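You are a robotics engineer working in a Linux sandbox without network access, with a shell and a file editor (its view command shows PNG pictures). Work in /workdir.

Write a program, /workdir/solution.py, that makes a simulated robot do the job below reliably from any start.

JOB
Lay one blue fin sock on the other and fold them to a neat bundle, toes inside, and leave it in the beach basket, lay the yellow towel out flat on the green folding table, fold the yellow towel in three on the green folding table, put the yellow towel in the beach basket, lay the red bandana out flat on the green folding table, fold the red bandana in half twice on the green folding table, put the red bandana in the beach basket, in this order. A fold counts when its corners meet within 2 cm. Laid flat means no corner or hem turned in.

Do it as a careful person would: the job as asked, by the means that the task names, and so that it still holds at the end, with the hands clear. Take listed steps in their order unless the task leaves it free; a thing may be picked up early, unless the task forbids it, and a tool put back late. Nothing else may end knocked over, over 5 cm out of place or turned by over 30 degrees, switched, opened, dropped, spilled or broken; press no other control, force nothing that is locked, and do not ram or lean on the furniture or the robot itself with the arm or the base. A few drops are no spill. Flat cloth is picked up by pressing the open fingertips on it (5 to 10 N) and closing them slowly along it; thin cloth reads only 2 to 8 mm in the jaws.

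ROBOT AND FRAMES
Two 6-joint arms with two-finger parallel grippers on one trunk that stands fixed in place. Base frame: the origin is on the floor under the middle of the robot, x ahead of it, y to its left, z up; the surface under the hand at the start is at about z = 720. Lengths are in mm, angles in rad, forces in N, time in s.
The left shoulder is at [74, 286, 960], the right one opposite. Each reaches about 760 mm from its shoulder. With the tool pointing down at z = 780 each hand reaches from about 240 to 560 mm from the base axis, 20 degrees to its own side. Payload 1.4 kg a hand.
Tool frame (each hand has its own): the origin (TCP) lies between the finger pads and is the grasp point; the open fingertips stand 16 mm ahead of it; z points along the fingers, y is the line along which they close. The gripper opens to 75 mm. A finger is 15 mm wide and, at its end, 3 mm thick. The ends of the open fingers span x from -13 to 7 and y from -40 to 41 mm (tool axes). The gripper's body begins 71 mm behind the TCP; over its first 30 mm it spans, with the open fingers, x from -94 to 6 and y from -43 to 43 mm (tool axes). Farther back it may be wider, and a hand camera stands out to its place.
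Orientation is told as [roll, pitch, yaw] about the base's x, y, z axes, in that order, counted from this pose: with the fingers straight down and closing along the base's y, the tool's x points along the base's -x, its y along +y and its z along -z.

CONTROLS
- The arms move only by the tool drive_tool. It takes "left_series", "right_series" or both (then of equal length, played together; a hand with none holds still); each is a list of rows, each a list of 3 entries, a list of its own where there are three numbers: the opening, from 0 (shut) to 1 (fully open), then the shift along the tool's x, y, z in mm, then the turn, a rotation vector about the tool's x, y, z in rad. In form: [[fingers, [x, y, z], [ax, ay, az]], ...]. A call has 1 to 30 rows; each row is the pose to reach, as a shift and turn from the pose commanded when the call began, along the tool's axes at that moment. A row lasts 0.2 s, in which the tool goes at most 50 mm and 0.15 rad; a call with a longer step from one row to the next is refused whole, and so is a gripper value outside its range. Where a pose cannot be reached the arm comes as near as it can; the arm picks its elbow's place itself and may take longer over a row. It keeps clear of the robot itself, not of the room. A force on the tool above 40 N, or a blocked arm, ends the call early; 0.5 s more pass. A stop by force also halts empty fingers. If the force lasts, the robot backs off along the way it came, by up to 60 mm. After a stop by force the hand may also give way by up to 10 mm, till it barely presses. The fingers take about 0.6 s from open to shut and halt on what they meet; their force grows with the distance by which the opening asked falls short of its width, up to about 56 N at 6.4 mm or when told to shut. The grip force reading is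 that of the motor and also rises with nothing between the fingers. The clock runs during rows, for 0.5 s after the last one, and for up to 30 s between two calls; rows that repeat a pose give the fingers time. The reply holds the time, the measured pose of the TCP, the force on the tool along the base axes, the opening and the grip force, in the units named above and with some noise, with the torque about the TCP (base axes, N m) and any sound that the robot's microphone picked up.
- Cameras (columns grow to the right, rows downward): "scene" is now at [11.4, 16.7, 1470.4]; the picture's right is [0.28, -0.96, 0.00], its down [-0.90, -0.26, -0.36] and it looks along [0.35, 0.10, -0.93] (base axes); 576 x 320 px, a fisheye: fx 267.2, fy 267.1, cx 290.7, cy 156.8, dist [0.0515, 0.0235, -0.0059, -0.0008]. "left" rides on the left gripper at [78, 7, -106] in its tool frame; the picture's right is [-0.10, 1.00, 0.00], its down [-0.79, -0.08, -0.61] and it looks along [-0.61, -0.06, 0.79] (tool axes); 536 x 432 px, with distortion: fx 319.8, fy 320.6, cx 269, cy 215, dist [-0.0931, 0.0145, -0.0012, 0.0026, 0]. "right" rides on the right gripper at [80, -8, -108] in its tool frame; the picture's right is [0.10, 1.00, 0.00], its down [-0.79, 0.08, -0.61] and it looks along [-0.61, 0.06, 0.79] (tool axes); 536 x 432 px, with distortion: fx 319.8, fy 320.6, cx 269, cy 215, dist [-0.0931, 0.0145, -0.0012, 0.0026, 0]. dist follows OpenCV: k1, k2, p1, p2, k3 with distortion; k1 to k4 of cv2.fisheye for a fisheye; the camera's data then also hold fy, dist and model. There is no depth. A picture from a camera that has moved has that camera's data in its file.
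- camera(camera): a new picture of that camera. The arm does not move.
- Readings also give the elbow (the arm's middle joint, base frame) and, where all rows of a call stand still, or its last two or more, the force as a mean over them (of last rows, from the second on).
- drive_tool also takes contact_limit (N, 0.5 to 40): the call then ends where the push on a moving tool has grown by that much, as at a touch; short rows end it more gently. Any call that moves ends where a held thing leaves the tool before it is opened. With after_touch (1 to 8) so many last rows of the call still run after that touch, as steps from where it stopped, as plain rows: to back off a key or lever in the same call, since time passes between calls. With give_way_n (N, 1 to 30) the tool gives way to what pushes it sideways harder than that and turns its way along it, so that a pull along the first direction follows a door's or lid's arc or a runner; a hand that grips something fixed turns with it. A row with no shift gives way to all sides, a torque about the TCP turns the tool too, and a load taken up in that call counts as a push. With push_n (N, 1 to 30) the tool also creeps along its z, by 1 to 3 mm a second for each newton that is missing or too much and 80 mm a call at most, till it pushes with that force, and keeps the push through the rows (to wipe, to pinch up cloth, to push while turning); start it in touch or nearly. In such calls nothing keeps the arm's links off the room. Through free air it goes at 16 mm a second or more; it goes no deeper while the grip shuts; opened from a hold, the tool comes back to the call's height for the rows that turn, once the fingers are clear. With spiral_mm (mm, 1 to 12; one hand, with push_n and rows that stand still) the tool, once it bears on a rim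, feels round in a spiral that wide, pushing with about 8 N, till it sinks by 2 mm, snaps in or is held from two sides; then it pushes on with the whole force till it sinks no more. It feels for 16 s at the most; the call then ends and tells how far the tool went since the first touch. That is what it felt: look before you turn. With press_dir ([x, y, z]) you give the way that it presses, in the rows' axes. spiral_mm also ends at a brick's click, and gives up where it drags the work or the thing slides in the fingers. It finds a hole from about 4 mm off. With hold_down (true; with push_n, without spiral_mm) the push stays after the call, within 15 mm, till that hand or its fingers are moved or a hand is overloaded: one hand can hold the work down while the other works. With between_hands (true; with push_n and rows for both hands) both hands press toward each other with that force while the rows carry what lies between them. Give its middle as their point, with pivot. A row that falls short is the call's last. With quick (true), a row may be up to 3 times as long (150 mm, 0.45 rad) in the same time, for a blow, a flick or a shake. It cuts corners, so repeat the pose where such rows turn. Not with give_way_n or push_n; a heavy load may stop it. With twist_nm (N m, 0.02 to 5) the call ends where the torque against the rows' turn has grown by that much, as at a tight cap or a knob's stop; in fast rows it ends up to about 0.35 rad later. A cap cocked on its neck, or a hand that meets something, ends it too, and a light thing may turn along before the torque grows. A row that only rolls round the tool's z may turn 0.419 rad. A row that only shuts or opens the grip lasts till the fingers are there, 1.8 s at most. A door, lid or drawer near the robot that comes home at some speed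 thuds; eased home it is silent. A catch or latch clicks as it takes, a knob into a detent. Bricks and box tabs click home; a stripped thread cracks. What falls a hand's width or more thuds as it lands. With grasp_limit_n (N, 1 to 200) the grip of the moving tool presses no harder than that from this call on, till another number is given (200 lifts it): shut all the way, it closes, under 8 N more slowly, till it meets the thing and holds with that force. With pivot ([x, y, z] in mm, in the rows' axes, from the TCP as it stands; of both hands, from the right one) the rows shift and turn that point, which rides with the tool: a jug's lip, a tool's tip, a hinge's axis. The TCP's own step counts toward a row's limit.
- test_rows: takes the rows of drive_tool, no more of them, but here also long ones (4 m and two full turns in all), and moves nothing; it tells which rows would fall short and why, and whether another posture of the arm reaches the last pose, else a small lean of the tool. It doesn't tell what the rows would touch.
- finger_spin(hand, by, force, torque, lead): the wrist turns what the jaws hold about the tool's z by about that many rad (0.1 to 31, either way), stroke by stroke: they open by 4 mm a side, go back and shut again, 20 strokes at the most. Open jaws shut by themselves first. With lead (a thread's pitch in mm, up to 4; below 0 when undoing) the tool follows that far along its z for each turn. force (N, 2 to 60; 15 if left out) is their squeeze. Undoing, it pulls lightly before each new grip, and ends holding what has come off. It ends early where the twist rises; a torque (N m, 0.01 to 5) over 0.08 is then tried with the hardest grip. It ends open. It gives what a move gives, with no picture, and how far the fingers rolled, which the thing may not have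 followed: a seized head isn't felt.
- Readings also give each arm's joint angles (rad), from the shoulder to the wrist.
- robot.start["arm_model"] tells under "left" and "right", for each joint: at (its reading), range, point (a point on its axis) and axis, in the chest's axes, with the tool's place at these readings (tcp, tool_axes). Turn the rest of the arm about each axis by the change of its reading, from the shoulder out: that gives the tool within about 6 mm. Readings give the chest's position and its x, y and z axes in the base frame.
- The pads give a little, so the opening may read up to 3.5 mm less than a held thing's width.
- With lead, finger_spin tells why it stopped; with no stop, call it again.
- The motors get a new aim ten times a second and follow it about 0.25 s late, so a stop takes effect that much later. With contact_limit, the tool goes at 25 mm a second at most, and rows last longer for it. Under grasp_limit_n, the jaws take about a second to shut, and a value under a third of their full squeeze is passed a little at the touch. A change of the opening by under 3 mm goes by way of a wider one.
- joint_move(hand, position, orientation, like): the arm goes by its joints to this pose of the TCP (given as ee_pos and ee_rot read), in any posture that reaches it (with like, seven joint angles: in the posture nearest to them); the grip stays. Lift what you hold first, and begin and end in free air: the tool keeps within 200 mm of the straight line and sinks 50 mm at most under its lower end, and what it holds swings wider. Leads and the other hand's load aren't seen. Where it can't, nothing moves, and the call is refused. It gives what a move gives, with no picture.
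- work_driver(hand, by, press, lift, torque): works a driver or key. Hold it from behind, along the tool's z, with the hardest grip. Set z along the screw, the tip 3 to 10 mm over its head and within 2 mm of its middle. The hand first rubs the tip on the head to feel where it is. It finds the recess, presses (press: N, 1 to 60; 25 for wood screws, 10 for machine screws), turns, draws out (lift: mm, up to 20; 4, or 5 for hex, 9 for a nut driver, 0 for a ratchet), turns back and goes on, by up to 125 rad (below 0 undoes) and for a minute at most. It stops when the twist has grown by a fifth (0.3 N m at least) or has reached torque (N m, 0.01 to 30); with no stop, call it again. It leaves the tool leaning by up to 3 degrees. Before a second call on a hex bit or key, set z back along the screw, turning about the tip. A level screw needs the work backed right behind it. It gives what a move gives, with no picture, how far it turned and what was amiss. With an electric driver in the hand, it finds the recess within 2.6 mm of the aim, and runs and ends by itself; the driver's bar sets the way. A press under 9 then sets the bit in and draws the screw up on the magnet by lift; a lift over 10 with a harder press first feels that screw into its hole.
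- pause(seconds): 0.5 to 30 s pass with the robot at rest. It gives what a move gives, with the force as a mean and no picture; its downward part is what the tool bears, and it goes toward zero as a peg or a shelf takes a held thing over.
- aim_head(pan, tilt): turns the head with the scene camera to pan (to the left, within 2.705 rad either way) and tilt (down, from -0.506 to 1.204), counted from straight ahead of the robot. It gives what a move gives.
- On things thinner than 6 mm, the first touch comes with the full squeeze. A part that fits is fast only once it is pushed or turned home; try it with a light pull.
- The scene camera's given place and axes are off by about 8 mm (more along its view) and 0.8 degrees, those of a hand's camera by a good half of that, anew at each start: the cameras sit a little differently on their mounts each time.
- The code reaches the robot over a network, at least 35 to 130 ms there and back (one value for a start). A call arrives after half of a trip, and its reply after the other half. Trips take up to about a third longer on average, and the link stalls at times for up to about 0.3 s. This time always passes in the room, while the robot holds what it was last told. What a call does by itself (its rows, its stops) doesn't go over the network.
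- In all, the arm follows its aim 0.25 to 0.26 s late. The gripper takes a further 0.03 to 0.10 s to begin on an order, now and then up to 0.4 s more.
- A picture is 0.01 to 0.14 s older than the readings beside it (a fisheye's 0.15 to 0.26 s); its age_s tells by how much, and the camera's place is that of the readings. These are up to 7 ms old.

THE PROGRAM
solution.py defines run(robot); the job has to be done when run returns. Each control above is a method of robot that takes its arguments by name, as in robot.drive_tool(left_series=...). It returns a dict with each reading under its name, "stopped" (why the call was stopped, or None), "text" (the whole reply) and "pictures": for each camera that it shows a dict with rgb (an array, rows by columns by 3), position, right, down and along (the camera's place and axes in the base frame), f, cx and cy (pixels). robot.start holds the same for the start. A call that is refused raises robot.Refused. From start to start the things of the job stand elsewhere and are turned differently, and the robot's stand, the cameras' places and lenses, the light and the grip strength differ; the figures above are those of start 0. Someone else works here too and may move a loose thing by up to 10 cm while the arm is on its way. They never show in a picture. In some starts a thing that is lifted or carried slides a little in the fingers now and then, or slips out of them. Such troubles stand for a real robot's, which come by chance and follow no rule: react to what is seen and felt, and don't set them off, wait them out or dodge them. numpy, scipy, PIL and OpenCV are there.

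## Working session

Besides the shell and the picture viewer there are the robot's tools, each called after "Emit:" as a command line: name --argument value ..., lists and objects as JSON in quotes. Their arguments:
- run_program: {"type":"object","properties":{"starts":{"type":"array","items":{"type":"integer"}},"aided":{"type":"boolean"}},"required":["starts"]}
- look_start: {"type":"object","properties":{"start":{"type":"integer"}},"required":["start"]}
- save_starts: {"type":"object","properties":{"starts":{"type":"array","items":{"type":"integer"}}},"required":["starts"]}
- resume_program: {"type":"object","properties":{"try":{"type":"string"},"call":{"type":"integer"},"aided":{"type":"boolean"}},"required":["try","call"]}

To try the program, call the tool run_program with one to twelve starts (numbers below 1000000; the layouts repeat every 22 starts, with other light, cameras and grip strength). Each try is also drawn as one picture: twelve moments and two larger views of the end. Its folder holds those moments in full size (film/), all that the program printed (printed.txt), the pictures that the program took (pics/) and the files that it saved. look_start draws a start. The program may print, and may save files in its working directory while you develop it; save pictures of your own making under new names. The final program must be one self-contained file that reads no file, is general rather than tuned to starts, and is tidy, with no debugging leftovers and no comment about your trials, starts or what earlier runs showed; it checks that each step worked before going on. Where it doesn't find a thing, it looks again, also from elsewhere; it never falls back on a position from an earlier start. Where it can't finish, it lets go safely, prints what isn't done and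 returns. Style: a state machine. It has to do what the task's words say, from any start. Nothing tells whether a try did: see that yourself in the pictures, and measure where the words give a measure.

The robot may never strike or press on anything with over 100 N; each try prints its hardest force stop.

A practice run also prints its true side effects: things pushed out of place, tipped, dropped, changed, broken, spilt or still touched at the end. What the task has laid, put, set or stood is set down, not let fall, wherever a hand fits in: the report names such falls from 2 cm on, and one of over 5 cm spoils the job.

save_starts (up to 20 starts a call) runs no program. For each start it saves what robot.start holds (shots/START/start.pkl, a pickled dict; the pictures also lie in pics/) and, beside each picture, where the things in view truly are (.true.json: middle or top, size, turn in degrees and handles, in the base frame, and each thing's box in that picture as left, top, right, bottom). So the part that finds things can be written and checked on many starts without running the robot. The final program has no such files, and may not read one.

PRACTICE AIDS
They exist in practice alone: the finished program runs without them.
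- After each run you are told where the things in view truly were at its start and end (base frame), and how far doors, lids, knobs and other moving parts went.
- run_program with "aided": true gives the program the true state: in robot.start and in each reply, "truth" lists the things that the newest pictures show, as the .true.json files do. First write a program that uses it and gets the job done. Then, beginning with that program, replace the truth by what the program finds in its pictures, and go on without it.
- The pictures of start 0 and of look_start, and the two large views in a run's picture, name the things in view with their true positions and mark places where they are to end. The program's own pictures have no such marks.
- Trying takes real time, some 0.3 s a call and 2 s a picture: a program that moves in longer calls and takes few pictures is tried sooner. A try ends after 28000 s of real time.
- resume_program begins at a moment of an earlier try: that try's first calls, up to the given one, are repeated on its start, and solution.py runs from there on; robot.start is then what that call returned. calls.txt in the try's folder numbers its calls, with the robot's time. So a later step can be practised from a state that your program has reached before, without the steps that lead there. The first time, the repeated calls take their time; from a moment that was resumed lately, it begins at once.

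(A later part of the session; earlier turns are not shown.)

```bash
cd /workdir && cat src/k_fold.py
```

```text
# ---------------------------------------------------------------- folding towel and bandana

# The way of a hand through a fold: share of the stroke, of the arc's height, of the hand's turn and of its extra tilt.
FLIP = ((0.04, 0.17, 0.0, 0.3), (0.14, 0.57, 0.05, 0.8), (0.3, 1.0, 0.3, 1.0), (0.45, 1.0, 0.55, 1.0),
        (0.6, 1.0, 0.8, 1.0), (0.8, 0.62, 1.0, 0.7), (0.93, 0.2, 1.0, 0.3), (1.0, 0.0, 1.0, 0.0))
FLIP_TILT = 0.5
# The way of a hand that draws a folded cloth up to the basket and into it:
# ahead of its middle, aside from it, height, and turn.
DRAW_UP = ((130, -400, 25, 0.0), (90, -290, 25, 0.0), (82, -225, 100, 0.0))
DRAW_IN = ((82, -140, 100, 0.0), (72, -50, 85, 0.17), (37, 20, 70, 0.44), (-33, 60, 48, 0.7), (-85, 72, 36, 0.75))


class Fold:
    """A fold in half: a cloth's two back corners are turned over onto the two front ones."""

    def __init__(self, quad, level):
        self.level, self.targets = level, {}
        for held, other in (quad.corners[:2], quad.corners[:1:-1]):
            along, back = sorted(other.sides, key=lambda side: abs(side @ quad.way))
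            self.targets[held] = other.point, along, -back

    def path(self, grips, starts, bites):
        """The path on which the hands, holding so far inside their corners, turn them over onto the targets."""
        steps = [{} for _ in FLIP]
        for hand, grip in grips.items():
            start, (point, along, way) = starts[hand], self.targets[grip.spot]
            across, back = sorted(grip.spot.sides, key=lambda side: side @ way)
            end = point + (bites[hand] @ across) * along - (bites[hand] @ back - 4) * way
            turn = wrap(heading(way) + heading(back) - heading(grip.spot.inward) - heading(grip.spot.closing(start)))
            arc = min(103.0, 0.45 * dist(end, start[:2]))
            for wishes, (gone, up, swung, nod) in zip(steps, FLIP):
                yaw = start[YAW] + swung * turn
                wishes[hand] = (start[:2] + gone * (end - start[:2]) + 8 * math.sin(math.pi * swung) * along,
                                max(self.level + 7 + up * arc, (1 - 2 * gone) * (start[Z] - TABLE_Z)), yaw,
                                (start[TILT] + 0.4 * nod) * direction(yaw))
        return clear_path(steps, starts), steps

    def plan(self):
        """The least strained grips, each hand leaning toward the other, and their strain; no grips if none will do."""
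        pairs, best = [], (math.inf, None)
        for spots in itertools.permutations(self.targets):
            pairs += itertools.product(*([Grip(hand, spot, pose, cost - 0.5 * abs(pose[TILT]) + abs(pose[TILT] - FLIP_TILT))
                                          for cost, pose in spot.options(hand, (FLIP_TILT,))
                                          if direction(pose[YAW]) @ self.targets[spot][1] > 0]
                                         for hand, spot in zip(HANDS, spots)))
        for pair in sorted(pairs, key=lambda pair: pair[0].cost + pair[1].cost)[:5]:
            grips = dict(zip(HANDS, pair))
            try:
                path, steps = self.path(grips, {hand: grip.pose for hand, grip in grips.items()},
                                        {hand: grip.spot.depth * grip.spot.inward for hand, grip in grips.items()})
            except Setback:
                continue
            strain = max(max(abs(pose[YAW] - wishes[hand][2]), 0.6 * dist(lean_of(pose), wishes[hand][3]))
                         for hand in HANDS for pose, wishes in zip(path[hand], steps))
            if strain < best[0] - 0.1 and balls_gap(pair[0].balls, pair[1].balls).min() > ARMS_APART:
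                best = strain, grips
        return best

    def make(self, handler, grips):
        rig = handler.rig
        bites = handler.take(grips, 1.0, self.level > handler.fabric.thickness)
        rig.move(self.path(grips, {hand: rig.pose(hand) for hand in HANDS}, bites)[0], 130, 0.8)
        note("arrived", [(rig.arms[h].width, (rig.arms[h].tip() - rig.pose(h)[:3]).round(), rig.pose(h)[3:6]) for h in HANDS], level=2)  # dbg
        handler.check_held(HANDS)
        shots(rig)  # dbg
        handler.bench.smooth_out({hand: unit(self.targets[grip.spot][2] - self.targets[grip.spot][1]) for hand, grip in grips.items()})
        shots(rig)  # dbg


class Pleat:
    """A fold in three: the cloth is lifted a third of the way from its back hem, and that line is laid on the front hem."""

    RIDGE = 8.0

    def __init__(self, quad, level):
        self.level, self.way, self.targets = 3 * level, quad.way, {}
        for back, front in (quad.corners[:2], quad.corners[:1:-1]):
            across = min(back.sides, key=lambda side: abs(side @ quad.way))
            self.targets[Flank(back.point + 0.34 * (front.point - back.point), quad.way, across)] = front

    def landing(self, spot, corner):
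        return corner.point + (spot.INSET - 5) * spot.across - self.RIDGE * self.way

    def path(self, grips, starts):
        """The path on which the hands carry the line to a little before the hem."""
        steps = [{} for _ in FLIP]
        for hand, grip in grips.items():
            start, end = starts[hand], self.landing(grip.spot, self.targets[grip.spot]) - 15 * self.way
            for wishes, (gone, up, swung, _) in zip(steps, FLIP):
                yaw = start[YAW] + swung * wrap(heading(grip.spot.across) - start[YAW])
                wishes[hand] = (start[:2] + gone * (end - start[:2]), self.level + 8 + 98 * up, yaw, FLIP_TILT * direction(yaw))
        return clear_path(steps, starts)

    def plan(self):
        """The least strained grips and their strain; no grips if none will do."""
        grips, strain = {}, 0.0
        for hand, (spot, corner) in zip(HANDS, sorted(self.targets.items(), key=lambda target: -target[0].point[1])):
            yaw = heading(spot.across)
            poses = [pose for _, pose in spot.options(hand, (FLIP_TILT,)) if abs(wrap(pose[YAW] - yaw)) < 1]
            end = poise(hand, self.landing(spot, corner), self.level, yaw, FLIP_TILT * spot.across)
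            if not poses or end is None:
                return math.inf, None
            grips[hand] = Grip(hand, spot, poses[0], 0.0)
            strain = max(strain, abs(wrap(poses[0][YAW] - yaw)), 2 * dist(lean_of(end), FLIP_TILT * spot.across))
        return strain, grips

    def make(self, handler, grips):
        rig = handler.rig
        handler.take(grips, 1.0)
        rig.move(self.path(grips, {hand: rig.pose(hand) for hand in HANDS}), 130, 0.8)
        ends = {}
        for hand, grip in grips.items():
            pose, corner = rig.pose(hand), handler.closer(hand, self.targets[grip.spot])
            place = self.landing(grip.spot, corner) + pose[:2] - rig.arms[hand].tip()[:2]
            ends[hand] = place, self.level, pose[YAW], lean_of(pose)
        handler.both([ends], speed=80)
        handler.check_held(HANDS)
        shots(rig)  # dbg
        handler.bench.smooth_out({hand: self.way for hand in HANDS}, sweep=15)


class Folder(SheetHandler):
    """Folds the towel or the bandana and puts it away."""

    def __init__(self, bench, fabric, manner, bed):
        """The manner is Fold or Pleat. The bed is the height of what the cloth comes to lie on in the basket."""
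        super().__init__(bench, fabric)
        self.manner, self.bed = manner, bed
        self.just_tried, self.carried_off, self.set_down = False, False, False

    def carry(self, quad):
        """Takes the folded cloth into the basket, or makes it ready for that."""
        raise NotImplementedError

    def size_before(self, index):
        """The cloth's size along and across the way of this fold, before it is made."""
        return (self.fabric.creases[index - 1].size if index else self.fabric.sides)[::-1]

    def fold(self, index):
        """Slides the cloth to where the hands can make this fold, makes it, or finds it made."""
        crease, sheet, bench = self.fabric.creases[index], self.look(), self.bench
        patch, way = sheet.patch, turned(self.way, -SIDE[bench.basket_hand] * crease.turn)
        quads = [Quad(patch, hint, self.fabric.bite + 10 * (crease.layers - 1)) for hint in (way, perp(way))]
        quad = quads[0]; note("QUAD", index, patch.centre.round(), heading(quad.way), quad.sides.round(), quad.nicks().round(), quad.dent(), true_local(self.fabric.colour, quad.points[1], quad.way))  # dbg
        if quads[0].matches(crease.size):
            self.way, self.slides, self.just_tried = quads[0].way, 0, False
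            return DONE
        quad = next((quad for quad in quads if abs(quad.excess(self.size_before(index))).max() < 28), None)
        turn = quad and wrap(crease.toward - heading(quad.way))
        if quad is None or index == 0 and abs(turn) < 0.3 and max(sheet.flaws()) > self.leeway + 3:
            self.remember([], diagonal=False)
            self.just_tried = False
            return UNDONE
        fold = self.manner(quad, crease.layers * self.fabric.thickness + crease.layers - 1)
        goal = np.array([min(crease.x, 465) if abs(turn) > 0.6 else crease.x, bench.midway(quad.sides[1] / 2 + 33)])
        strain, grips = fold.plan() if abs(turn) < 0.3 and not self.just_tried else (math.inf, None)
        self.just_tried = strain < (1.0 if abs(turn) < 0.1 and dist(goal, patch.centre) < 25 else 0.6)
        if self.just_tried:
            note("fold", index, strain)  # dbg
            fold.make(self, grips)
            self.way = turned(quad.way, SIDE[bench.basket_hand] * crease.turn)
        else:
            self.slide(patch, goal + 10 * unit(goal - patch.centre), turn)
        return AGAIN

    def fetch_back(self, patch):
        """Takes the cloth out of the basket and lays it on the table."""
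        bench = self.bench
        inner = patch.chart.grid[patch.chart.depth(patch.mask) > 25]
        grip = one_hand_grip(Bulk(inner[np.argmax(bench.basket.inside(inner))], (1, 0), math.pi, gap=50.0), [bench.basket_hand])
        if grip is None:
            raise Setback(f"the {self.fabric.name} lies out of reach")
        self.shift_heap(grip, np.array([520.0, bench.middle]), np.array([380.0, bench.middle]), self.bed + 8)

    def stow(self):
        """Lays the folded cloth in the basket, or finds it lying there; takes it out again if it fell in or came undone."""
        bench, size = self.bench, self.fabric.creases[-1].size
        patches = bench.look_into_basket(self.fabric.colour) if self.carried_off else []
        share = (bench.basket.inside(patches[0].cells()) > -15).mean() if patches else 0.0
        if patches: show("in" + self.fabric.name, patches[0].chart, [bench.basket.corners(), patches[0].outline], [], self.fabric.colour); note("IN", share, patches[0].area / math.prod(size), Quad(patches[0], direction(0)).sides.round(), true_local(self.fabric.colour, bench.basket.centre, bench.basket.axes[0]))  # dbg
        if self.set_down and share > 0.85 and 0.68 < patches[0].area / math.prod(size) < 1.5:
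            return DONE
        if share > 0.5:
            self.fetch_back(patches[0])
        self.carried_off = self.set_down = False
        quad = Quad(self.look().patch, self.way)
        if abs(quad.excess(size)).max() > 35:
            self.remember([], diagonal=False)
            return UNDONE
        self.carry(quad)
        return AGAIN


class TowelHandler(Folder):
    """The towel is stiff enough to hang from one end and stay folded."""

    def __init__(self, bench):
        super().__init__(bench, TOWEL, Pleat, 4.0)

    def berth(self):
        """Where its loose end is to touch down in the basket, beside the socks, and where the hand is to let go."""
        return [self.bench.by_basket(ahead, -math.copysign(35, self.bench.nook()[1])) for ahead in (135, -145)]

    def carry(self, quad):
        bench, rig, hand = self.bench, self.rig, self.bench.basket_hand
        grips = []
        for first, second in quad.points.reshape(2, 2, 2):
            spot = Spot((first + second) / 2, perp(second - first), 42.0, 0.1, gap=56.0)
            turn = wrap(bench.basket.angle - heading(spot.inward))
            grips += [Grip(hand, spot, pose, cost + SIDE[hand] * spot.inward[1]
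                           + 5 * max(0.0, abs(pose[YAW] + turn - outward(hand, bench.basket.centre)) - 1.5), turn)
                      for cost, pose in spot.options(hand)]
        grip = self.handiest(grips)
        self.take({hand: grip}, 0.5, dip=0.04)
        held, drop = rig.pose(hand), self.fabric.sides[0] - 20
        self.carried_off = True
        lift = [poise(hand, held[:2] + share * drop * grip.spot.inward, height, held[YAW])
                for share, height in ((0.1, 0.4 * drop), (0.35, 0.8 * drop), (0.6, drop + 10), (0.6, drop + 90))]
        rig.move({hand: lift + [poise(hand, self.berth()[0], drop + 90, held[YAW] + grip.turn)]}, speed=150)
        self.check_held([hand])
        bench.track_basket()
        start, end = self.berth()
        path = [bench.over_rim(hand, poise(hand, start + along * unit(end - start), height + self.bed + 8, held[YAW] + grip.turn))
                for along, height in trailing(drop, dist(start, end))]
        note("stow", grip.spot.inward, rig.arms[hand].width, held[YAW] + grip.turn, [p[:6].round(1) for p in (path[0], path[-1])], (own("yellow") - rig.arms[hand].tip()).round())  # dbg
        rig.move({hand: path}, speed=130)
        self.check_held([hand])
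        bench.smooth_out({hand: unit(end - start)}, sweep=5)
        self.set_down = True


class BandanaHandler(Folder):
    """The bandana would fall open if it hung, so it is drawn over the rim by the corner where its creases meet."""

    def __init__(self, bench):
        super().__init__(bench, BANDANA, Fold, 24.0)

    def carry(self, quad):
        bench, patch = self.bench, quad.patch
        corner = Quad(patch, self.way, 45.0).corners[0 if bench.basket_hand == "left" else 3]
        bearing, entry = heading(corner.point - patch.centre), bench.by_basket(*DRAW_IN[0][:2])
        goal = np.array([np.clip(entry[0], 440, 520), bench.middle])
        turn = wrap(heading(entry - goal) - bearing)
        askew = abs(wrap(heading(entry - patch.centre) - bearing)) > 0.2 or patch.centre[0] < goal[0] - 80
        if askew and not self.slides and self.plan_slide(patch, self.course(patch, goal, 0.6 * OVERTURN * turn))[1]:
            self.slides += 1
            self.slide(patch, goal, turn)
        else:
            self.draw_in(corner, bearing)

    def draw_in(self, corner, bearing):
        """Pinches the corner that points toward this bearing, and draws the cloth over the rim."""
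        bench, rig, hand = self.bench, self.rig, self.bench.basket_hand
        square = SIDE[hand] * math.pi / 2 + bench.basket.angle - bearing
        end_bearing = outward(hand, bench.by_basket(*DRAW_IN[-1][:2])) - square - SIDE[hand] * DRAW_IN[-1][3]
        grips = [Grip(hand, corner, pose, cost + max(0.0, abs(pose[YAW] - end_bearing) - 1.5)) for cost, pose in corner.options(hand)]
        self.take({hand: self.handiest(grips)}, 0.5, dip=0.04)
        held = rig.pose(hand)
        self.carried_off = True

        def poses(marks):
            return [bench.over_rim(hand, poise(hand, bench.by_basket(ahead, aside), height, held[YAW] + square + SIDE[hand] * turn))
                    for ahead, aside, height, turn in marks]

        start = (held[:2] - bench.basket.centre) @ bench.basket.axes[1] * SIDE[hand]
        approach, entry = ([mark for mark in marks if mark[1] > start + 25] for marks in (DRAW_UP, DRAW_IN))
        rig.move({hand: [altered(held, height=25 if approach else 70)] + poses(approach)}, speed=100)
        self.check_held([hand])
        bench.track_basket()
        path = poses(entry)
        note("stow", square, [p[[0, 1, 2, 3]].round(1) for p in path[-2:]], dist(lean_of(path[-1]), 0))  # dbg
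        rig.move({hand: path}, speed=100)
        self.check_held([hand])
        across = perp(direction(path[-1][YAW]))
        bench.smooth_out({hand: across * np.sign(across @ (path[-1][:2] - bench.basket.centre))}, sweep=10)
        self.set_down = True
```

```bash
cd /workdir && N=45 dev/tw 070 1 10 5 12
```

```text
== 1

[19] make room for the towel DONE > single 0.23 left [273 301 -0.28 -0.2 ] > pair 0.18 > taut 418 288 > pair 0.92 > taut 204 328 > slide -1.45 5200 > pair 1.25
[122] SETBACK the towel is not where it was seen > pair 0.21
[127] SETBACK the towel is not where it was seen > pair 0.14 > taut 440 240 > pair 1.41
[160] SETBACK a move fell short: out of reach > pair 1.31 > taut 184 520 > pair 3.86 > taut 278 528
[209] [-104 -1 -86 -2] [7 2 0 -8] 11  0.81 top 39 > slide -1.43 5200
[217] [-78 -8 -83 -1] [36 -0 0 -10] 36  0.79 top 42 > slide 1.60 5641 > slide -1.60 5200 > slide -1.60 5689 > slide 1.46 5200
[252] [-96 6 -104 -6] [-0 -1 12 1] 19  0.78 top 34 > pair 1.94
[254] SETBACK the towel is not where it was seen
[257] [-97 5 -104 -6] [0 -2 12 1] 20  0.78 top 34 > pair 1.83 > taut 264 340 > slide -1.46 5321 > slide 1.37 5200 > pair 1.71 > taut 290 332 > slide 1.55 5200 > slide -1.37 5200 > slide -1.58 5720 > slide 1.40 5200
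[354] [-12 -3 -18 -11] [-0 39 103 2] 73  0.79 top 42 > pair 1.84
[356] SETBACK the towel is not where it was seen
[359] [-11 -3 -19 -11] [-0 38 103 2] 73  0.79 top 42 > pair 0.99 > taut 405 388 > pair 3.47 > taut 430 220 > slide -1.60 5200 > slide -1.05 5200 > pair 0.71 > taut 393 304 > slide -1.60 5200 > slide -0.20 5200 > pair 1.39 > taut 258 340
[542] SETBACK a move fell short: stopped in row 5 left hand: the held thing left the tool; the commanded pose is now the measured one > slide 1.60 5362 > pair 1.69 > taut 279 492
[580] [-40 1 -75 0] [0 0 3 2] 13  0.88 top 25 > slide 1.51 5200
[588] [-14 -0 -7 -0] [4 1 -3 46] 51  0.90 top 35 > pair 1.78 > taut 294 300 > slide 1.60 5396
== 10

[19] make room for the towel DONE > single 0.29 left [380 348 0.79 0 ] > single 0.28 left [411 260 -0.91 0 ] > pair 0.07 > taut 355 208 > pair 1.80 > taut 433 300
[108] [-10 -8 -8 -1] [-3 2 0 2] 7.83  0.99 top 11 in [9 8 3 4]
[108] lay the towel out flat DONE > slide -0.85 5980 > slide -0.44 5980 > slide -0.46 5200
[144] fold the towel in three UNDONE
[146] [-24 -19 -30 -5] [2 8 35 3] 40  0.89 top 30 > pair 4.48 > taut 285 488
[169] [-17 -3 -17 0] [1 2 2 0] 1.37  0.98 top 17 in [9 3 4 2] > slide -1.52 5200
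[177] [-9 -1 -23 -3] [2 1 3 1] 10  0.96 top 16 in [1 5 12 2] > smooth left [601 245] [5.41 25]
[186] [34 -3 -1 -11] [31 0 3 -10] 39  0.97 top 11 in [43 2 10 5] > pair 4.27 > taut 471 292
[209] [-7 -1 -3 -8] [-1 -2 4 1] 1.33  1 top 10 in [6 3 2 3]
[209] lay the towel out flat DONE > slide 0.86 5980 > slide 0.40 5980 > slide 0.42 5200
[256] [-19 -6 -11 -4] [0 -2 4 2] 6.11  0.97 top 11 in [3 10 5 6]
[256] fold the towel in three UNDONE
[258] [-19 -6 -11 -4] [0 -2 4 2] 6.03  0.97 top 11 in [3 10 5 6] > smooth right [238 -137] [-22 -4.98]
[266] [-15 -7 -12 -4] [1 -3 3 1] 5.94  0.97 top 10 in [3 10 6 5] > smooth right [234 -137] [-18 -5.82]
[274] [-9 -8 -11 -5] [1 -2 2 1] 5.39  0.97 top 10 in [3 10 4 6]
[274] lay the towel out flat DONE
[276] [-9 -8 -10 -5] [1 -2 3 1] 5.44  0.97 top 10 in [3 10 3 5]
[278] SETBACK the towel is not where it was seen
[281] [-9 -8 -11 -5] [1 -2 2 1] 5.65  0.97 top 10 in [3 10 3 6] > slide 0.08 5200
[289] [-18 -4 -16 -10] [-0 -3 3 1] 6.68  0.97 top 9 in [5 8 4 3]
[289] fold the towel in three UNDONE
[291] [-18 -3 -15 -9] [0 -3 3 1] 7.07  0.97 top 9 in [4 7 3 2] > smooth right [237 -134 ] [-21 -10]
[299] [-14 -4 -16 -7] [0 -3 3 1] 7.72  0.97 top 9 in [3 8 3 4] > smooth left [266 150] [-17 10]
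[307] [-14 -4 -9 -4] [0 -3 3 0] 7.70  0.98 top 9 in [4 8 3 4] > smooth right [233 -135] [-17 -5.37]
[315] [-11 -4 -10 -3] [1 -3 3 0] 8.33  0.98 top 9 in [4 8 3 3]
[315] lay the towel out flat DONE
[317] [-11 -5 -10 -3] [0 -3 3 0] 8.20  0.98 top 9 in [4 8 3 2]
[345] QUAD 0 [305 -4] 3 [181 307 180 310] [14 2 15 0] 0 T [[0 1 6] [-1 296 3] [-174 311 13] [-180 15 3]] top 25
[345] fold the towel in three DONE
[378] IN 0.79 1.19 [264 381 248 383] T [[114 282 6] [-11 151 40] [-178 -41 8] [112 -32 48]] top 61
[378] shift right [426 -434] [520 3.31] [380 3.31]
[392] put the towel in the basket UNDONE > single 0.26 left [542 107 -0.57 0.2 ] > pair 0.12 > taut 289 400 > pair 3.03
[443] SETBACK a move fell short: stopped in row 14 right hand: the held thing left the tool; the commanded pose is now the measured one > pair 0.05 > taut 283 360 > pair 0.38 > taut 256 488
[517] [-3 -2 -4 -7] [2 -4 2 0] 1.67  1 top 14 in [3 1 4 5]
[517] lay the towel out flat DONE
[530] [-3 -2 -5 -7] [3 -4 1 1] 1.73  1 top 14 in [4 1 4 5] > slide -0.03 5200
[539] [-6 -4 -10 -4] [2 -5 2 1] 1.13  1 top 14 in [3 4 4 1]
[558] QUAD 0 [319 3] 3.12 [174 300 177 300] [6 1 2 -3] 0 T [[2 292 3] [0 2 3] [-171 1 3] [-174 297 14]] top 22
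[558] fold the towel in three DONE
[580] IN 1 0.90 [328 140 325 156] T [[-24 -36 7] [120 33 7] [107 -17 26] [-174 -48 9]] top 64
[580] put the towel in the basket DONE
[583] IN 1 0.90 [328 140 325 156] T [[-24 -36 7] [120 33 7] [107 -17 26] [-174 -48 9]] top 64
[583] shift right [426 -434] [520 3.31] [380 3.31]
[599] make room for the towel DONE > single 0.97 left [326 -61 -0.87 0 ] > pair 1.39 > taut 442 204 > pair 1.80 > taut 442 280

== 5

[29] shift right [550 80] [302 -352] [302 -448]
[42] shift right [326 -470] [302 -352] [302 -448]
[63] make room for the towel DONE > single 0.45 left [331 78 0.66 0 ] > pair 0.07 > taut 476 184 > pair 3.91 > taut 463 272
[141] [-5 -7 -5 -9] [1 1 -0 -2] 3.48  0.99 top 9 in [6 4 12 8]
[141] lay the towel out flat DONE > slide 0.86 5980 > slide 0.40 5980 > slide 0.37 5200
[177] [-27 -5 -11 -3] [2 3 1 0] 7.17  0.96 top 20 in [3 9 2 12]
[177] fold the towel in three UNDONE
[179] [-27 -5 -10 -3] [2 3 1 0] 7.19  0.96 top 20 in [3 9 2 12] > smooth right [239 -124] [-30 -2.73]
[187] [-14 -6 -9 -5] [-0 3 0 1] 6.68  0.97 top 16 in [3 8 2 10] > slide -1.46 5200
[195] [-27 -3 -7 -6] [1 -2 2 -0] 13  0.98 top 20 in [8 4 4 4] > smooth left [293 219] [-9.14 29]
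[203] [-11 -3 -5 -4] [0 -2 2 1] 9.59  0.99 top 16 in [4 4 4 2]
[203] lay the towel out flat DONE > slide 0.86 5980 > slide 0.40 5980 > slide 0.48 5200
[240] fold the towel in three UNDONE
[242] [-36 -2 -13 -4] [1 3 2 0] 14  0.95 top 22 in [4 10 5 9] > pair 4.41 > taut 264 516
[264] [-74 -4 -85 -7] [-4 1 1 5] 18  0.84 top 36 > slide 1.60 5200
[272] [-98 2 -85 -3] [3 6 -11 2] 8.14  0.81 top 22 > slide 1.56 5657
[281] [-62 -12 -60 -23] [4 36 -6 2] 40  0.78 top 26 > pair 1.84
[297] SETBACK a move fell short: out of reach
[303] [-91 -5 -58 -4] [5 3 -3 -0] 5.16  0.83 top 21 > pair 0.55 > taut 211 452
[323] [-7 -4 -5 -22] [0 -0 1 -2] 4.20  0.97 top 14 in [5 2 3 3] > smooth right [247 -137] [-7.9 -25]
[331] [-6 -4 -4 -11] [-0 -1 1 -3] 1.80  0.99 top 11 in [4 2 3 3]
[331] lay the towel out flat DONE
[333] [-6 -4 -4 -11] [1 -1 1 -2] 1.89  0.99 top 11 in [4 2 3 3] > slide -0.10 5200
[341] [-12 -1 -21 -7] [2 0 2 -2] 6.42  0.99 top 10 in [5 5 2 4]
[341] fold the towel in three UNDONE
[343] [-11 -1 -21 -7] [2 0 2 -2] 6.37  0.99 top 10 in [5 5 2 4] > slide 1.51 5200
[351] [-44 -1 -12 -1] [1 -0 4 -0] 12  0.94 top 20 in [9 10 12 7] > pair 3.90 > taut 479 300
[374] [-7 -4 -3 -2] [4 -3 2 2] 6.79  0.99 top 14 in [8 7 4 3]
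[374] lay the towel out flat DONE > slide 1.52 5515
[385] [-24 -19 -4 -25] [2 2 3 3] 15  0.91 top 21 in [10 15 3 3]
[385] fold the towel in three UNDONE
[387] [-24 -18 -5 -25] [2 1 3 3] 16  0.91 top 21 in [10 15 3 3] > slide -1.52 5200
[395] [-30 -1 -12 -2] [3 -1 1 2] 16  0.97 top 21 in [8 5 3 5] > smooth left [272 213] [-7.29 32]
[403] [-11 -1 -9 -2] [4 -0 0 1] 10  0.99 top 13 in [6 4 4 2]
[403] lay the towel out flat DONE > slide 1.51 5829
[414] fold the towel in three UNDONE
[416] [-13 -46 -7 -38] [2 1 2 2] 6.13  0.87 top 25 > slide -1.52 5200
[424] [-5 -0 -17 -3] [5 0 2 -1] 3.06  0.99 top 13 in [8 3 6 8] > smooth left [558 247] [4.32 20]
[432] [-4 -1 -11 -4] [6 0 2 -3] 2.96  1 top 14 in [9 3 6 6]
[432] lay the towel out flat DONE > slide 1.47 5786
[440] SETBACK a move fell short: out of reach
[445] fold the towel in three UNDONE
[447] [-9 -61 -9 -25] [4 1 12 3] 9.48  0.86 top 31 > slide -1.51 5200
[455] [-7 -0 -25 -5] [4 1 3 0] 8.78  0.97 top 21 in [7 5 8 5] > smooth left [557 254] [4.89 28]

== 12

[19] shift left [680 361] [590 353] [622 433]
[31] make room for the towel DONE > single 0.54 left [360 241 -0.05 0 ] > pair 0.13 > taut 516 256 > pair 0.95 > taut 189 516 > pair 0.09 > taut 514 280 > pair 1.80 > taut 327 308
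[161] [-181 98 -199 79] [19 2 -1 2] 21  0.79 top 42 > slide 1.55 5442
[170] [-100 -5 -76 -13] [2 11 -1 -0] 13  0.78 top 44 > pair 3.81 > taut 287 500
[194] [0 4 -8 -6] [1 1 -1 3] 2.11  0.99 top 19 in [4 3 8 10]
[194] lay the towel out flat DONE
[196] [-0 4 -8 -6] [1 0 -0 3] 2.11  0.99 top 19 in [4 3 8 10]
[224] QUAD 0 [293 -9] -3.12 [174 304 173 305] [0 2 6 -1] 0 T [[-172 300 25] [-163 4 29] [5 5 3] [-10 302 3]] top 30
[224] fold the towel in three DONE
[257] IN 1 0.90 [325 137 316 145] T [[-176 -20 7] [103 -37 66] [139 29 7] [-81 12 6]] top 66
[257] put the towel in the basket DONE
[260] IN 1 0.90 [325 155 316 145] T [[-176 -20 7] [103 -37 66] [139 29 7] [-81 12 6]] top 66
[260] shift right [455 -474 ] [520 0] [380 0]
[276] make room for the towel DONE > single 0.24 right [495 -84 0.23 0.1 ] > pair 0.23 > taut 400 300 > pair 1.19 > taut 427 276
[373] [-26 -1 -4 5] [-11 0 2 83] 62  0.86 top 46 > slide -1.60 5674
[381] [26 -9 -5 -14] [1 88 4 4] 69  0.84 top 40 > pair 4.02 > taut 281 472
[405] [2 0 -2 -3] [-1 2 2 -0] 4.46  0.99 top 11 in [1 3 12 6]
[405] lay the towel out flat DONE
[407] [2 0 -1 -3] [-2 2 2 -1] 4.63  0.99 top 11 in [1 3 12 6]
[435] QUAD 0 [299 11] -3.04 [168 308 172 310] [4 5 3 11] 0 T [[-3 301 6] [4 14 3] [-163 3 3] [-171 298 3]] top 25
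[435] fold the towel in three DONE
[468] IN 1 0.90 [322 130 328 134] T [[-58 65 7] [124 10 7] [147 1 36] [-139 -42 8]] top 62
[468] put the towel in the basket DONE
[471] IN 1 0.90 [322 129 329 135] T [[-58 65 7] [124 10 7] [147 1 36] [-139 -42 8]] top 62
[471] shift right [455 -474 ] [520 0] [380 0]
[487] make room for the towel DONE > single 0.27 left [408 91 0.3 0 ] > single 0.28 left [321 38 -0.86 0 ] > pair 0.26 > taut 246 184 > pair 0.63
[544] SETBACK the towel is not where it was seen > pair 0.18
[549] SETBACK the towel is not where it was seen > pair 0.12 > taut 508 204 > pair 1.26 > taut 218 528
```

```bash
cd /workdir && for s in 10 12 3 16; do echo == $s; grep -B3 -A2 "\] stow \[" runs/070_start$s/log.txt | grep -E "PINCH|stow|IN " | W=230 dev/lg; done; for r in 064 065; do echo == $r; cat runs/${r}_start*/variant.txt; grep -hE "PINCH|stow|IN " runs/${r}_start*/log.txt | W=230 dev/lg; done; for s in 1 10 5 12 3 16; do grep -A3 -E "taut 2[0-9][0-9].*length (4[5-9]|5)" runs/070_start$s/log.txt | grep -E "taut|lay \[|FLAT" | W=150 dev/lg; done
```

```text
== 10
[364 541s] PINCH towel 0.00 0.04 [[283 -143] 0.0 -0.1 12.1 12.0 #2:83]
[370 550s] stow [0.15 0.99] 4.90 -1.48 [[558.3 -387.6 1027  -1.5 0.1 0.5] [279.4 -412.1 738  -1.5 0  0 ]] [[-49 254 -355] [-154 101 -319] [-32 -57 -20] [26 -74 -259]]
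[378 561s] IN 0.79 1.19 [264 381 248 383] T [[114 282 6] [-11 151 40] [-178 -41 8] [112 -32 48]] top 61
[566 852s] PINCH towel 0.00 0.04 [[314 -129] -0.0 0.0 6.2 6.1 #3:86]
[572 862s] stow [0.03 1 ] 4.60 -1.48 [[558.3 -387.6 1027  -1.5 0.1 0.5] [279.4 -412.1 738  -1.5 0  0 ]] [[-24 -74 -194] [-8 -5 -354] [-5 -53 -258] [-34 -54 -23]]
[580 874s] IN 1.00 0.90 [328 140 325 156] T [[-24 -36 7] [120 33 7] [107 -17 26] [-174 -48 9]] top 64
== 12
[243 404s] PINCH towel 0.00 0.04 [[297 -142] 0.0 0.0 5.4 5.4 #0:73]
[249 414s] stow [-0.02 1 ] 4.50 -1.55 [[589.3 -435.6 1027  -1.5 0.2 0.5] [309.4 -442.8 738  -1.5 0  0 ]] [[-23 -60 -9] [76 -75 -245] [4 -2 -354] [49 -108 -183]]
[257 425s] IN 1.00 0.90 [325 137 316 145] T [[-176 -20 7] [103 -37 66] [139 29 7] [-81 12 6]] top 66
[454 719s] PINCH towel 0.00 0.04 [[313 -125] 0.0 0.0 6.4 6.3 #3:76]
[460 729s] stow [-0.09 1 ] 4.90 -1.55 [[589.3 -435.6 1027  -1.5 0.2 0.5] [309.4 -442.8 738  -1.5 0  0 ]] [[55 56 -171] [-9 -38 -344] [92 -71 -255] [-16 -19 -26]]
[468 741s] IN 1.00 0.90 [322 130 328 134] T [[-58 65 7] [124 10 7] [147 1 36] [-139 -42 8]] top 62
== 3
[183 297s] PINCH towel 0.00 0.04 [[309 -136] 0.0 0.0 8.9 8.3 #2:78]
[189 309s] stow [0.05 1 ] 7.00 -1.57 [[561.5 -787.5 1027  -1.6 0.8 0.9] [281.5 -787.5 738  -1.6 0.2 0.1]] [[-5 -11 -333] [-40 -63 -170] [-48 -25 -8] [-3 -94 -235]]
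[197 321s] IN 1.00 0.81 [304 158 278 172] T [[146 -62 7] [-30 -64 7] [-148 -70 7] [112 -114 7]] top 68
== 16
[510 786s] PINCH towel 0.00 0.04 [[345 153] 0.0 0.0 5.6 5.0 #1:66]
[516 796s] stow [-0.15 -0.99] 4.40 1.65 [[663.5 404.9 1027  1.6 0.1 -0.8] [384.4 383.1 738  1.6 0  -0 ]] [[7 39 -274] [-21 63 -17] [51 62 -175] [-35 -23 -352]]
[524 808s] IN 1.00 0.95 [298 144 308 159] T [[123 8 7] [-136 40 9] [32 49 21] [88 -57 7]] top 48
== 064
mids=[470,470,460,460][17 175s] PINCH bandana 0.00 0.04 [[658 209] 0.0 0.6 2.2 2.2 #1:5 [656 -191] 0.26 0.6 1.6 1.6 #2:6]
[55 234s] PINCH bandana 0.00 0.04 [[675 185] -0.52 0.6 2.5 2.4 #1:4 [665 -192] 0.26 0.6 2.0 2.0 #2:21]
[81 269s] PINCH bandana 0.00 0.04 [[668 182] -0.26 0.6 1.8 1.6 #1:14 [680 -194] 0.52 0.6 1.9 1.8 #2:11]
== 065
side=0[24 318s] PINCH towel 0.00 0.04 [[299 -112] 0.0 0.0 12.5 12.3 #3:74]
[44 342s] IN 1.00 53804.00 [297 179 285 167] T [[-181 125 11] [113 118 7] [95 -40 58] [-187 -28 15]] top 58
[198 340s] taut 278.31 [2.8 #2:3 3.6 #3:17] length 528.00 480 flip [0 0] [1.6 1.8]
[203 347s] lay [0.83 0.95]
[209 356s] FLAT [-104 -1 -86 -2] [7 2 0 -8] 11.15 T open 0.81 top 39 sides [357 295 418 280] z [3 3 7 39]
[569 988s] taut 279.34 [2.5 #1:6 2.4 #0:12] length 492.00 482 flip [0 0] [1.6 1.6]
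[574 995s] lay [0.93 0.91]
[580 1004s] FLAT [-40 1 -75 0] [0 0 3 2] 13.67 T open 0.88 top 25 sides [462 289 407 299] z [5 3 3 3]
[158 258s] taut 285.91 [2.3 #0:20 3.3 #1:12] length 488.00 477 flip [0 0] [1.3 -1.3]
[163 265s] lay [0.96 0.89]
[169 273s] FLAT [-17 -3 -17 0] [1 2 2 0] 1.37 T open 0.98 top 17 sides [481 287 482 296] z [4 3 4 3] in [9 3 4 2]
[497 772s] taut 256.44 [2.7 #1:20 2.4 #0:21] length 488.00 471 flip [1 1] [-1.6 1.3]
[502 779s] lay [0.64 0.93 0.08]
[517 795s] FLAT [-3 -2 -4 -7] [2 -4 2 0] 1.67 T open 1.00 top 14 sides [493 281 495 296] z [3 3 3 14] in [3 1 4 5]
[253 405s] taut 264.80 [2.6 #2:18 2.4 #3:7] length 516.00 477 flip [0 0] [1.3 1.6]
[258 412s] lay [0.85 0.92 0.07]
[264 421s] FLAT [-74 -4 -85 -7] [-4 1 1 5] 18.41 T open 0.84 top 36 sides [404 295 417 266] z [3 8 19 22]
[314 518s] taut 211.51 [4.3 #0:53 2.6 #1:14] length 452.00 478 flip [0 0] [-1.3 1.3]
[323 533s] FLAT [-7 -4 -5 -22] [0 -0 1 -2] 4.20 T open 0.97 top 14 sides [491 271 491 294] z [3 10 9 3] in [5 2 3 3]
[331 545s] FLAT [-6 -4 -4 -11] [-0 -1 1 -3] 1.80 T open 0.99 top 11 sides [491 284 491 294] z [3 10 9 3] in [4 2 3 3]
[680 1119s] taut 264.71 [3.3 #2:23 2.6 #3:11] length 508.00 476 flip [0 0] [1.3 1.6]
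[685 1126s] lay [0.73 0.93 0.11]
[691 1135s] FLAT [-59 -3 -74 -4] [-1 4 2 -7] 6.00 T open 0.87 top 20 sides [405 291 358 286] z [3 10 9 20]
[183 335s] taut 287.54 [2.2 #2:15 2.0 #3:12] length 500.00 485 flip [0 0] [1.5 1.6]
[188 342s] lay [0.89 0.89 0.13]
[194 351s] FLAT [0 4 -8 -6] [1 1 -1 3] 2.11 T open 0.99 top 19 sides [492 298 472 289] z [3 8 5 4] in [4 3 8 10]
[394 651s] taut 281.56 [3.0 #1:3 2.5 #0:9] length 472.00 473 flip [0 0] [1.5 -1.5]
[399 658s] lay [0.64 0.91]
[405 666s] FLAT [2 0 -2 -3] [-1 2 2 -0] 4.46 T open 0.99 top 11 sides [496 286 482 296] z [8 3 3 3] in [1 3 12 6]
[597 956s] taut 218.70 [3.3 #0:23 4.4 #1:60] length 528.00 479 flip [1 1] [-1.0 1.6]
[135 233s] taut 285.10 [2.5 #0:12 2.4 #1:14] length 528.00 489 flip [0 0] [-1.6 -1.5]
[140 240s] lay [0.94 0.93]
[146 249s] FLAT [-7 -1 -6 -3] [3 1 3 -1] 2.65 T open 0.99 top 9 sides [493 282 490 298] z [3 8 3 3] in [12 3 6 2]
[237 389s] taut 270.09 [1.9 #0:12 2.6 #1:68] length 488.00 413 flip [1 1] [-1.6 1.0]
[259 428s] taut 385.89 [2.1 #3:16 1.9 #2:22] length 432.00 393 flip [1 1] [-1.6 1.6]
[210 303s] taut 270.99 [3.3 #0:40 4.4 #1:22] length 460.00 457 flip [1 1] [-1.6 1.6]
[215 310s] lay [0.89 0.88 0.09 0.11]
[221 319s] FLAT [-54 1 -66 -7] [-4 1 2 1] 1.24 T open 0.88 top 21 sides [381 285 410 297] z [13 19 3 3]
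[267 403s] taut 261.71 [2.4 #2:8 3.0 #3:9] length 516.00 478 flip [0 0] [-1.6 1.6]
[272 410s] lay [0.71 0.82]
[287 426s] FLAT [-55 1 -33 -1] [3 5 5 -3] 11.55 T open 0.90 top 22 sides [383 293 433 287] z [3 3 18 22]
[396 626s] taut 247.53 [3.1 #0:23 3.9 #1:8] length 496.00 465 flip [0 0] [-1.6 1.6]
[401 634s] lay [0.93 0.93 0.09]
[416 650s] FLAT [-20 1 -30 -3] [9 2 2 24] 35.25 T open 0.91 top 25 sides [414 281 484 296] z [18 3 7 3] in [27 9 14 40]
```

```bash
cd /workdir && cat src/e_plan.py; cat dev/exp27.py dev/exp28.py
```

```text
# ---------------------------------------------------------------- planning grips

PINCH_TILT = 0.62
ARMS_APART = 14.0
HOVER = 60.0


def seen_outlines(patches):
    return np.vstack([np.zeros((0, 2))] + [patch.outline[patch.real] for patch in patches])


class Spot:
    """A place to pinch: one finger comes down so deep inside the cloth's outline, the other a gap further out."""

    YAWS = 24

    def __init__(self, point, inward, depth, slack=0.55, pointed=False, gap=None):
        self.point, self.inward, self.depth = np.array(point, float), unit(inward), depth
        self.slack, self.pointed = slack, pointed
        self.gap = gap or depth + 12.0

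    def shifted(self, by):
        spot = copy.copy(self)
        spot.point = self.point + by
        return spot

    def carried(self, pivot, goal, turn):
        """This spot once the cloth's point at the pivot has come to the goal, and the cloth has turned."""
        spot = copy.copy(self)
        spot.point, spot.inward = goal + turned(self.point - pivot, turn), turned(self.inward, turn)
        return spot

    def sighted(self, patches):
        """Where this spot lies on outlines seen anew; None if it is not there."""
        seen = [corner.point for patch in patches for corner in patch.corners()
                if self.pointed and corner.inward @ self.inward > 0.7 and dist(corner.point, self.point) < 30]
        seen = seen or [point for patch in patches for point in patch.outline[patch.real] if dist(point, self.point) < 35]
        return min(seen, key=lambda point: dist(point, self.point), default=None)

    def closing(self, pose):
        """The way from the outer to the inner finger of a hand in this pose."""
        across = perp(direction(pose[YAW]))
        return across * np.sign(across @ self.inward)

    def pose(self, like, deeper=0.0, dip=0.0):
        """The pinch's pose for a hand that is turned like this one, rolled by dip onto its outer finger."""
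        gap, closing = min(JAW, self.gap + deeper), self.closing(like)
        pose = altered(like, self.point + (self.depth + deeper) * self.inward - gap / 2 * closing, gap=gap)
        pose[ROLL] += dip * (closing @ perp(direction(pose[YAW])))
        return pose

    def options(self, hand, tilts=(0.0,)):
        """The poses with which this hand can pinch here, each with its awkwardness, handiest first."""
        if dist(self.point, ARM_BASE[hand]) > 670:
            return []
        bearing, found = outward(hand, self.point), []
        for angle in np.linspace(0, 2 * math.pi, self.YAWS, endpoint=False):
            off = abs(wrap(angle, math.pi))
            twist = wrap(heading(perp(self.inward)) + angle - bearing)
            if off > self.slack or abs(twist) > MAX_TWIST:
                continue
            upright = self.pose([0, 0, TABLE_Z, bearing + twist, 0, 0, 0])
            for tilt in tilts:
                pose = stance(hand, upright[:2], 0, upright[YAW], tilt, upright[GAP], PINCH_TILT)
                if pose is not None and within_reach(hand, altered(pose, height=HOVER), 6.0):
                    found.append((1.0 * off**2 + 0.1 * abs(twist) + 0.5 * abs(pose[TILT]), pose))
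        return sorted(found, key=lambda option: option[0])


class HemCorner(Spot):
    """The place where two straight sides of a flat cloth meet, whatever the shape of its very tip."""

    YAWS = 36

    def __init__(self, point, sides, depth, gap=None):
        super().__init__(point, sides[0] + sides[1], depth, slack=0.55, gap=gap)
        self.sides = sides

    def sighted(self, patches):
        ring = seen_outlines(patches) - self.point
        shifts = []
        for along, inward in (self.sides, self.sides[::-1]):
            beside = ring[(abs(ring @ along - 60) < 40) & (abs(ring @ inward) < np.minimum(30, ring @ along - 5))]
            if len(beside) >= 6:
                shifts.append(np.median(beside @ inward) * inward)
        return self.point + sum(shifts) if shifts else None


class Flank(Spot):
    """A place on a flat cloth's side, to be pinched with both fingers on the cloth, closing along that side."""

    INSET = 22.0

    def __init__(self, point, along, across):
        super().__init__(point, along, 0.0, gap=50.0)
        self.across = across

    def pose(self, like, deeper=0.0, dip=0.0):
        return altered(like, self.point + self.INSET * self.across, gap=self.gap + deeper)

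    def sighted(self, patches):
        ring = seen_outlines(patches) - self.point
        beside = ring[(abs(ring @ self.inward) < 50) & (abs(ring @ self.across) < 30)]
        return self.point + np.median(beside @ self.across) * self.across if len(beside) >= 6 else None


class Bulk(Spot):
    """A place well inside a cloth, to be gripped with both fingers on it."""

    def __init__(self, point, across, slack, gap=JAW):
        super().__init__(point, across, gap / 2, slack, gap=gap)

    def pose(self, like, deeper=0.0, dip=0.0):
        return altered(like, self.point, gap=min(JAW, self.gap + deeper))

    def sighted(self, patches):
        return self.point if any(dist(patch.cells(), self.point).min() < 10 for patch in patches) else None


class Grip:
    """How a hand is to pinch a spot, and by how much it is to turn before it lets go again."""

    def __init__(self, hand, spot, pose, cost, turn=0.0):
        self.hand, self.spot, self.pose, self.cost, self.turn = hand, spot, pose, cost, turn
        self.balls = np.array([pose_balls(hand, altered(pose, height=height)) for height in (0, HOVER)])


def one_hand_grip(spot, hands=HANDS):
    """The handiest way to pinch a spot; None if it is out of reach."""
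    grips = [Grip(hand, spot, pose, cost + dist(pose[:2], ARM_BASE[hand]) / 1000)
             for hand in hands for cost, pose in spot.options(hand)]
    return min(grips, key=lambda grip: grip.cost, default=None)


def two_hand_grips(first, second, finish):
    """The ways to pinch two spots at once, handiest first, each as {hand: Grip}.

    finish(left spot, right spot) tells where each hand is to let go and by how much it turns till then.
    """
    ranked = []
    for spots in ((first, second), (second, first)):
        sides = []
        for hand, spot, (end, turn) in zip(HANDS, spots, finish(*spots)):
            sides.append([Grip(hand, spot, pose, cost + 0.1 * abs(turn) + max(0.0, dist(end, ARM_BASE[hand]) - 520) / 200
                               + max(0.0, abs(pose[YAW] + turn - outward(hand, end)) - MAX_TWIST), turn)
                          for cost, pose in spot.options(hand, (0.0, 0.4)) if pose[TILT] > -0.05])
        if sides:
            ranked += itertools.product(*sides)
    for left, right in sorted(ranked, key=lambda pair: pair[0].cost + pair[1].cost):
        if balls_gap(left.balls, right.balls).min() > ARMS_APART:
            yield {"left": left, "right": right}


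def carrying_options(hand, wishes):
    """The poses in which a hand can meet its wish (xy, height, yaw, lean), with their awkwardness."""
    xy, height, yaw, lean = wishes[hand]
    inward, onward = unit(wishes[OTHER[hand]][0] - xy), direction(outward(hand, xy))
    leans = (lean, lean + 0.35 * inward, lean + 0.45 * onward, lean + 0.9 * onward, lean + 0.5 * (inward + onward))
    poses = [poise(hand, xy, height, yaw + twist, trial) for twist in (0.0, -0.4, 0.4, -0.9, 0.9) for trial in leans]
    return [pose for pose in poses if pose is not None]


def passable(before, after):
    """Whether the arms keep clear of each other from one pair of poses to the next."""
    return all(arms_gap({hand: before[hand] + share * (after[hand] - before[hand]) for hand in HANDS}) > ARMS_APART - 5
               for share in (1.0, 0.5, 0.25, 0.75))


def clear_path(steps, start):
    """The paths {hand: poses} on which both hands follow a list of wishes {hand: (xy, height, yaw, lean)}."""
    pairs = [start] + [{hand: poise(hand, *wishes[hand]) for hand in HANDS} for wishes in steps]
    if any(pose is None for pair in pairs for pose in pair.values()):
        raise Setback("a part of the way is out of reach")
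    if not all(map(passable, pairs, pairs[1:])):
        pairs = dodging_path(steps, start)
    return {hand: [pair[hand] for pair in pairs[1:]] for hand in HANDS}


def dodging_path(steps, start, beam=6):
    """Pairs of poses that meet the wishes' places, the hands turning and leaning out of each other's way."""
    def strain(pose, yaw, lean):
        return (pose[YAW] - yaw)**2 + dist(lean_of(pose), lean)**2

    trails = [(0.0, [start])]
    for wishes in steps:
        options = [carrying_options(hand, wishes) for hand in HANDS]
        left, right = (np.array([pose_balls(hand, pose) for pose in poses]) for hand, poses in zip(HANDS, options))
        gaps = balls_gap(left[:, None], right[None])
        costs = np.array([cost + np.add.outer(*([strain(pose, *wishes[hand][2:])
                                                 + strain(pose, trail[-1][hand][YAW], lean_of(trail[-1][hand]))
                                                 for pose in poses] for hand, poses in zip(HANDS, options)))
                          for cost, trail in trails]) + np.clip(40 - gaps, 0, None) / 40
        longer = {}
        for t, i, j in zip(*np.unravel_index(np.argsort(costs, axis=None), costs.shape)):
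            pair = {"left": options[0][i], "right": options[1][j]}
            if len(longer) < beam and gaps[i, j] > ARMS_APART and (i, j) not in longer and passable(trails[t][1][-1], pair):
                longer[i, j] = costs[t, i, j], trails[t][1] + [pair]
        if not longer:
            raise Setback("the two hands cannot go this way together")
        trails = list(longer.values())
    return trails[0][1]


def swing_path(hand, start, goal, clearance, lead):
    """Poses from start to goal: up, round the arm's base and down; lead tells how far the swing runs ahead of the reach."""
    high, over = (altered(pose, rise=max(0.0, TABLE_Z + clearance - pose[Z])) for pose in (start, goal))
    first, last = (np.array([dist(pose[:2], ARM_BASE[hand]), outward(hand, pose), pose[Z],
                             wrap(pose[YAW] - outward(hand, pose)), *pose[TILT:]]) for pose in (high, over))
    midway = (first + last) / 2 + lead * (last - first) * [-0.5, 0.5, 0, 0, -0.5, -0.5, 0]
    marks = np.vstack([np.linspace(first, midway, 7), np.linspace(midway, last, 7)[1:]])
    poses = [np.array([*(ARM_BASE[hand] + radius * direction(bearing)), z, bearing + twist, *rest])
             for radius, bearing, z, twist, *rest in marks]
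    eased = [poise(hand, pose[:2], pose[Z] - TABLE_Z, pose[YAW], lean_of(pose), 6.0) for pose in poses]
    return [start] + [pose if ease is None else altered(ease, gap=pose[GAP]) for pose, ease in zip(poses, eased)] + [goal]


def plan_travel(starts, goals, clearance):
    """The moves, each as {hand: poses}, that take the hands to their goals together or in turn."""
    moving = [hand for hand in HANDS if abs(goals[hand] - starts[hand]).max() > 1e-3]
    best = (math.inf, [])
    for height in (clearance, 80.0):
        options = [[swing_path(hand, starts[hand], goals[hand], height, lead) for lead in (0, 1, -1)]
                   if hand in moving else [[starts[hand]]] for hand in HANDS]
        options = [[(path, np.array([pose_balls(hand, pose) for pose in path])) for path in paths]
                   for hand, paths in zip(HANDS, options)]
        for order in ([HANDS], [["left"], ["right"]], [["right"], ["left"]]):
            for (left_path, left), (right_path, right) in itertools.product(*options):
                if len(order) == 1:
                    gaps = balls_gap(left, right)
                else:
                    left_first = order[0] == ["left"]
                    gaps = np.r_[balls_gap(left, right[left_first - 1]), balls_gap(left[-left_first], right)]
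                risk = (np.clip(ARMS_APART + 15 - gaps, 0, None)**2).sum() + 300 * (height < clearance)
                if risk < best[0]:
                    paths = {"left": left_path[1:], "right": right_path[1:]}
                    best = risk, [{hand: paths[hand] for hand in group if hand in moving} for group in order]
        if best[0] < 300:
            break
    return [paths for paths in best[1] if paths]
def experiment(robot):
    V.update(depth=42,gap=56,side=0,dip=0.04,aside=-40,far=135); V.update(popq()); b=setup(robot); sp=job_states(b)[7].act.__self__; rig=b.rig; h=b.basket_hand
    s=top(sp,'T'); q=Quad(s.patch,direction(0)); P=q.points; i=V['side']   # 0 right side, 1 far, 2 left, 3 near
    mid=(P[i]+P[(i+1)%4])/2; inward=perp(unit(P[(i+1)%4]-P[i])); L=q.sides[i-1]-20
    grip=one_hand_grip(Spot(mid,inward,V['depth'],0.1,gap=V['gap']),[h])
    final=direction(b.basket.angle) if i%2==0 else np.array([0,-SIDE[h]])
    turn=wrap(heading(final)-heading(inward))
    a,e=(b.by_basket(V['far'],V['aside']),b.by_basket(-150,V['aside'])) if i%2==0 else (b.by_basket(-20,-110),b.by_basket(-20,50))
    cost,pose=min(grip.spot.options(h),key=lambda o:abs(o[1][YAW]+turn-outward(h,b.basket.centre))); grip=Grip(h,grip.spot,pose,0)
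    sp.take({h:grip},0.5,dip=V['dip']); shots(rig,[h]); held=rig.pose(h)
    rig.move({h:[poise(h,held[:2]+f*L*inward,z,held[YAW]) for f,z in((0.1,0.4*L),(0.35,0.8*L),(0.6,L+10),(0.6,L+80))]},speed=150)
    note('HANG',rig.arms[h].width,(corners('yellow')-rig.arms[h].tip()).round()); PICS.append(rig.look_from_head().rgb[:,80:500]); note('HANG',rig.arms[h].width,(corners('yellow')-rig.arms[h].tip()).round())
    rig.move({h:[poise(h,a,L+80,held[YAW]+turn)]},speed=150); b.track_basket(); shots(rig)
    run=dist(a,e)
    rig.move({h:[b.over_rim(h,poise(h,a+w*unit(e-a),z+12,held[YAW]+turn)) for w,z in trailing(L,run)]},speed=130); shots(rig,[h])
    b.smooth_out({h:unit(e-a)},sweep=5)
    work_through(b,[State('check',sp.check_stowed,1)]); shots(rig,[h]); flush()
def experiment(robot):
    V.update(popq()); b=setup(robot); S=job_states(b); sp=S[10].act.__self__; sp.way=direction(V.get('way',0))
    work_through(b,S[V['k']:]); shots(b.rig,[b.basket_hand]); flush()
```

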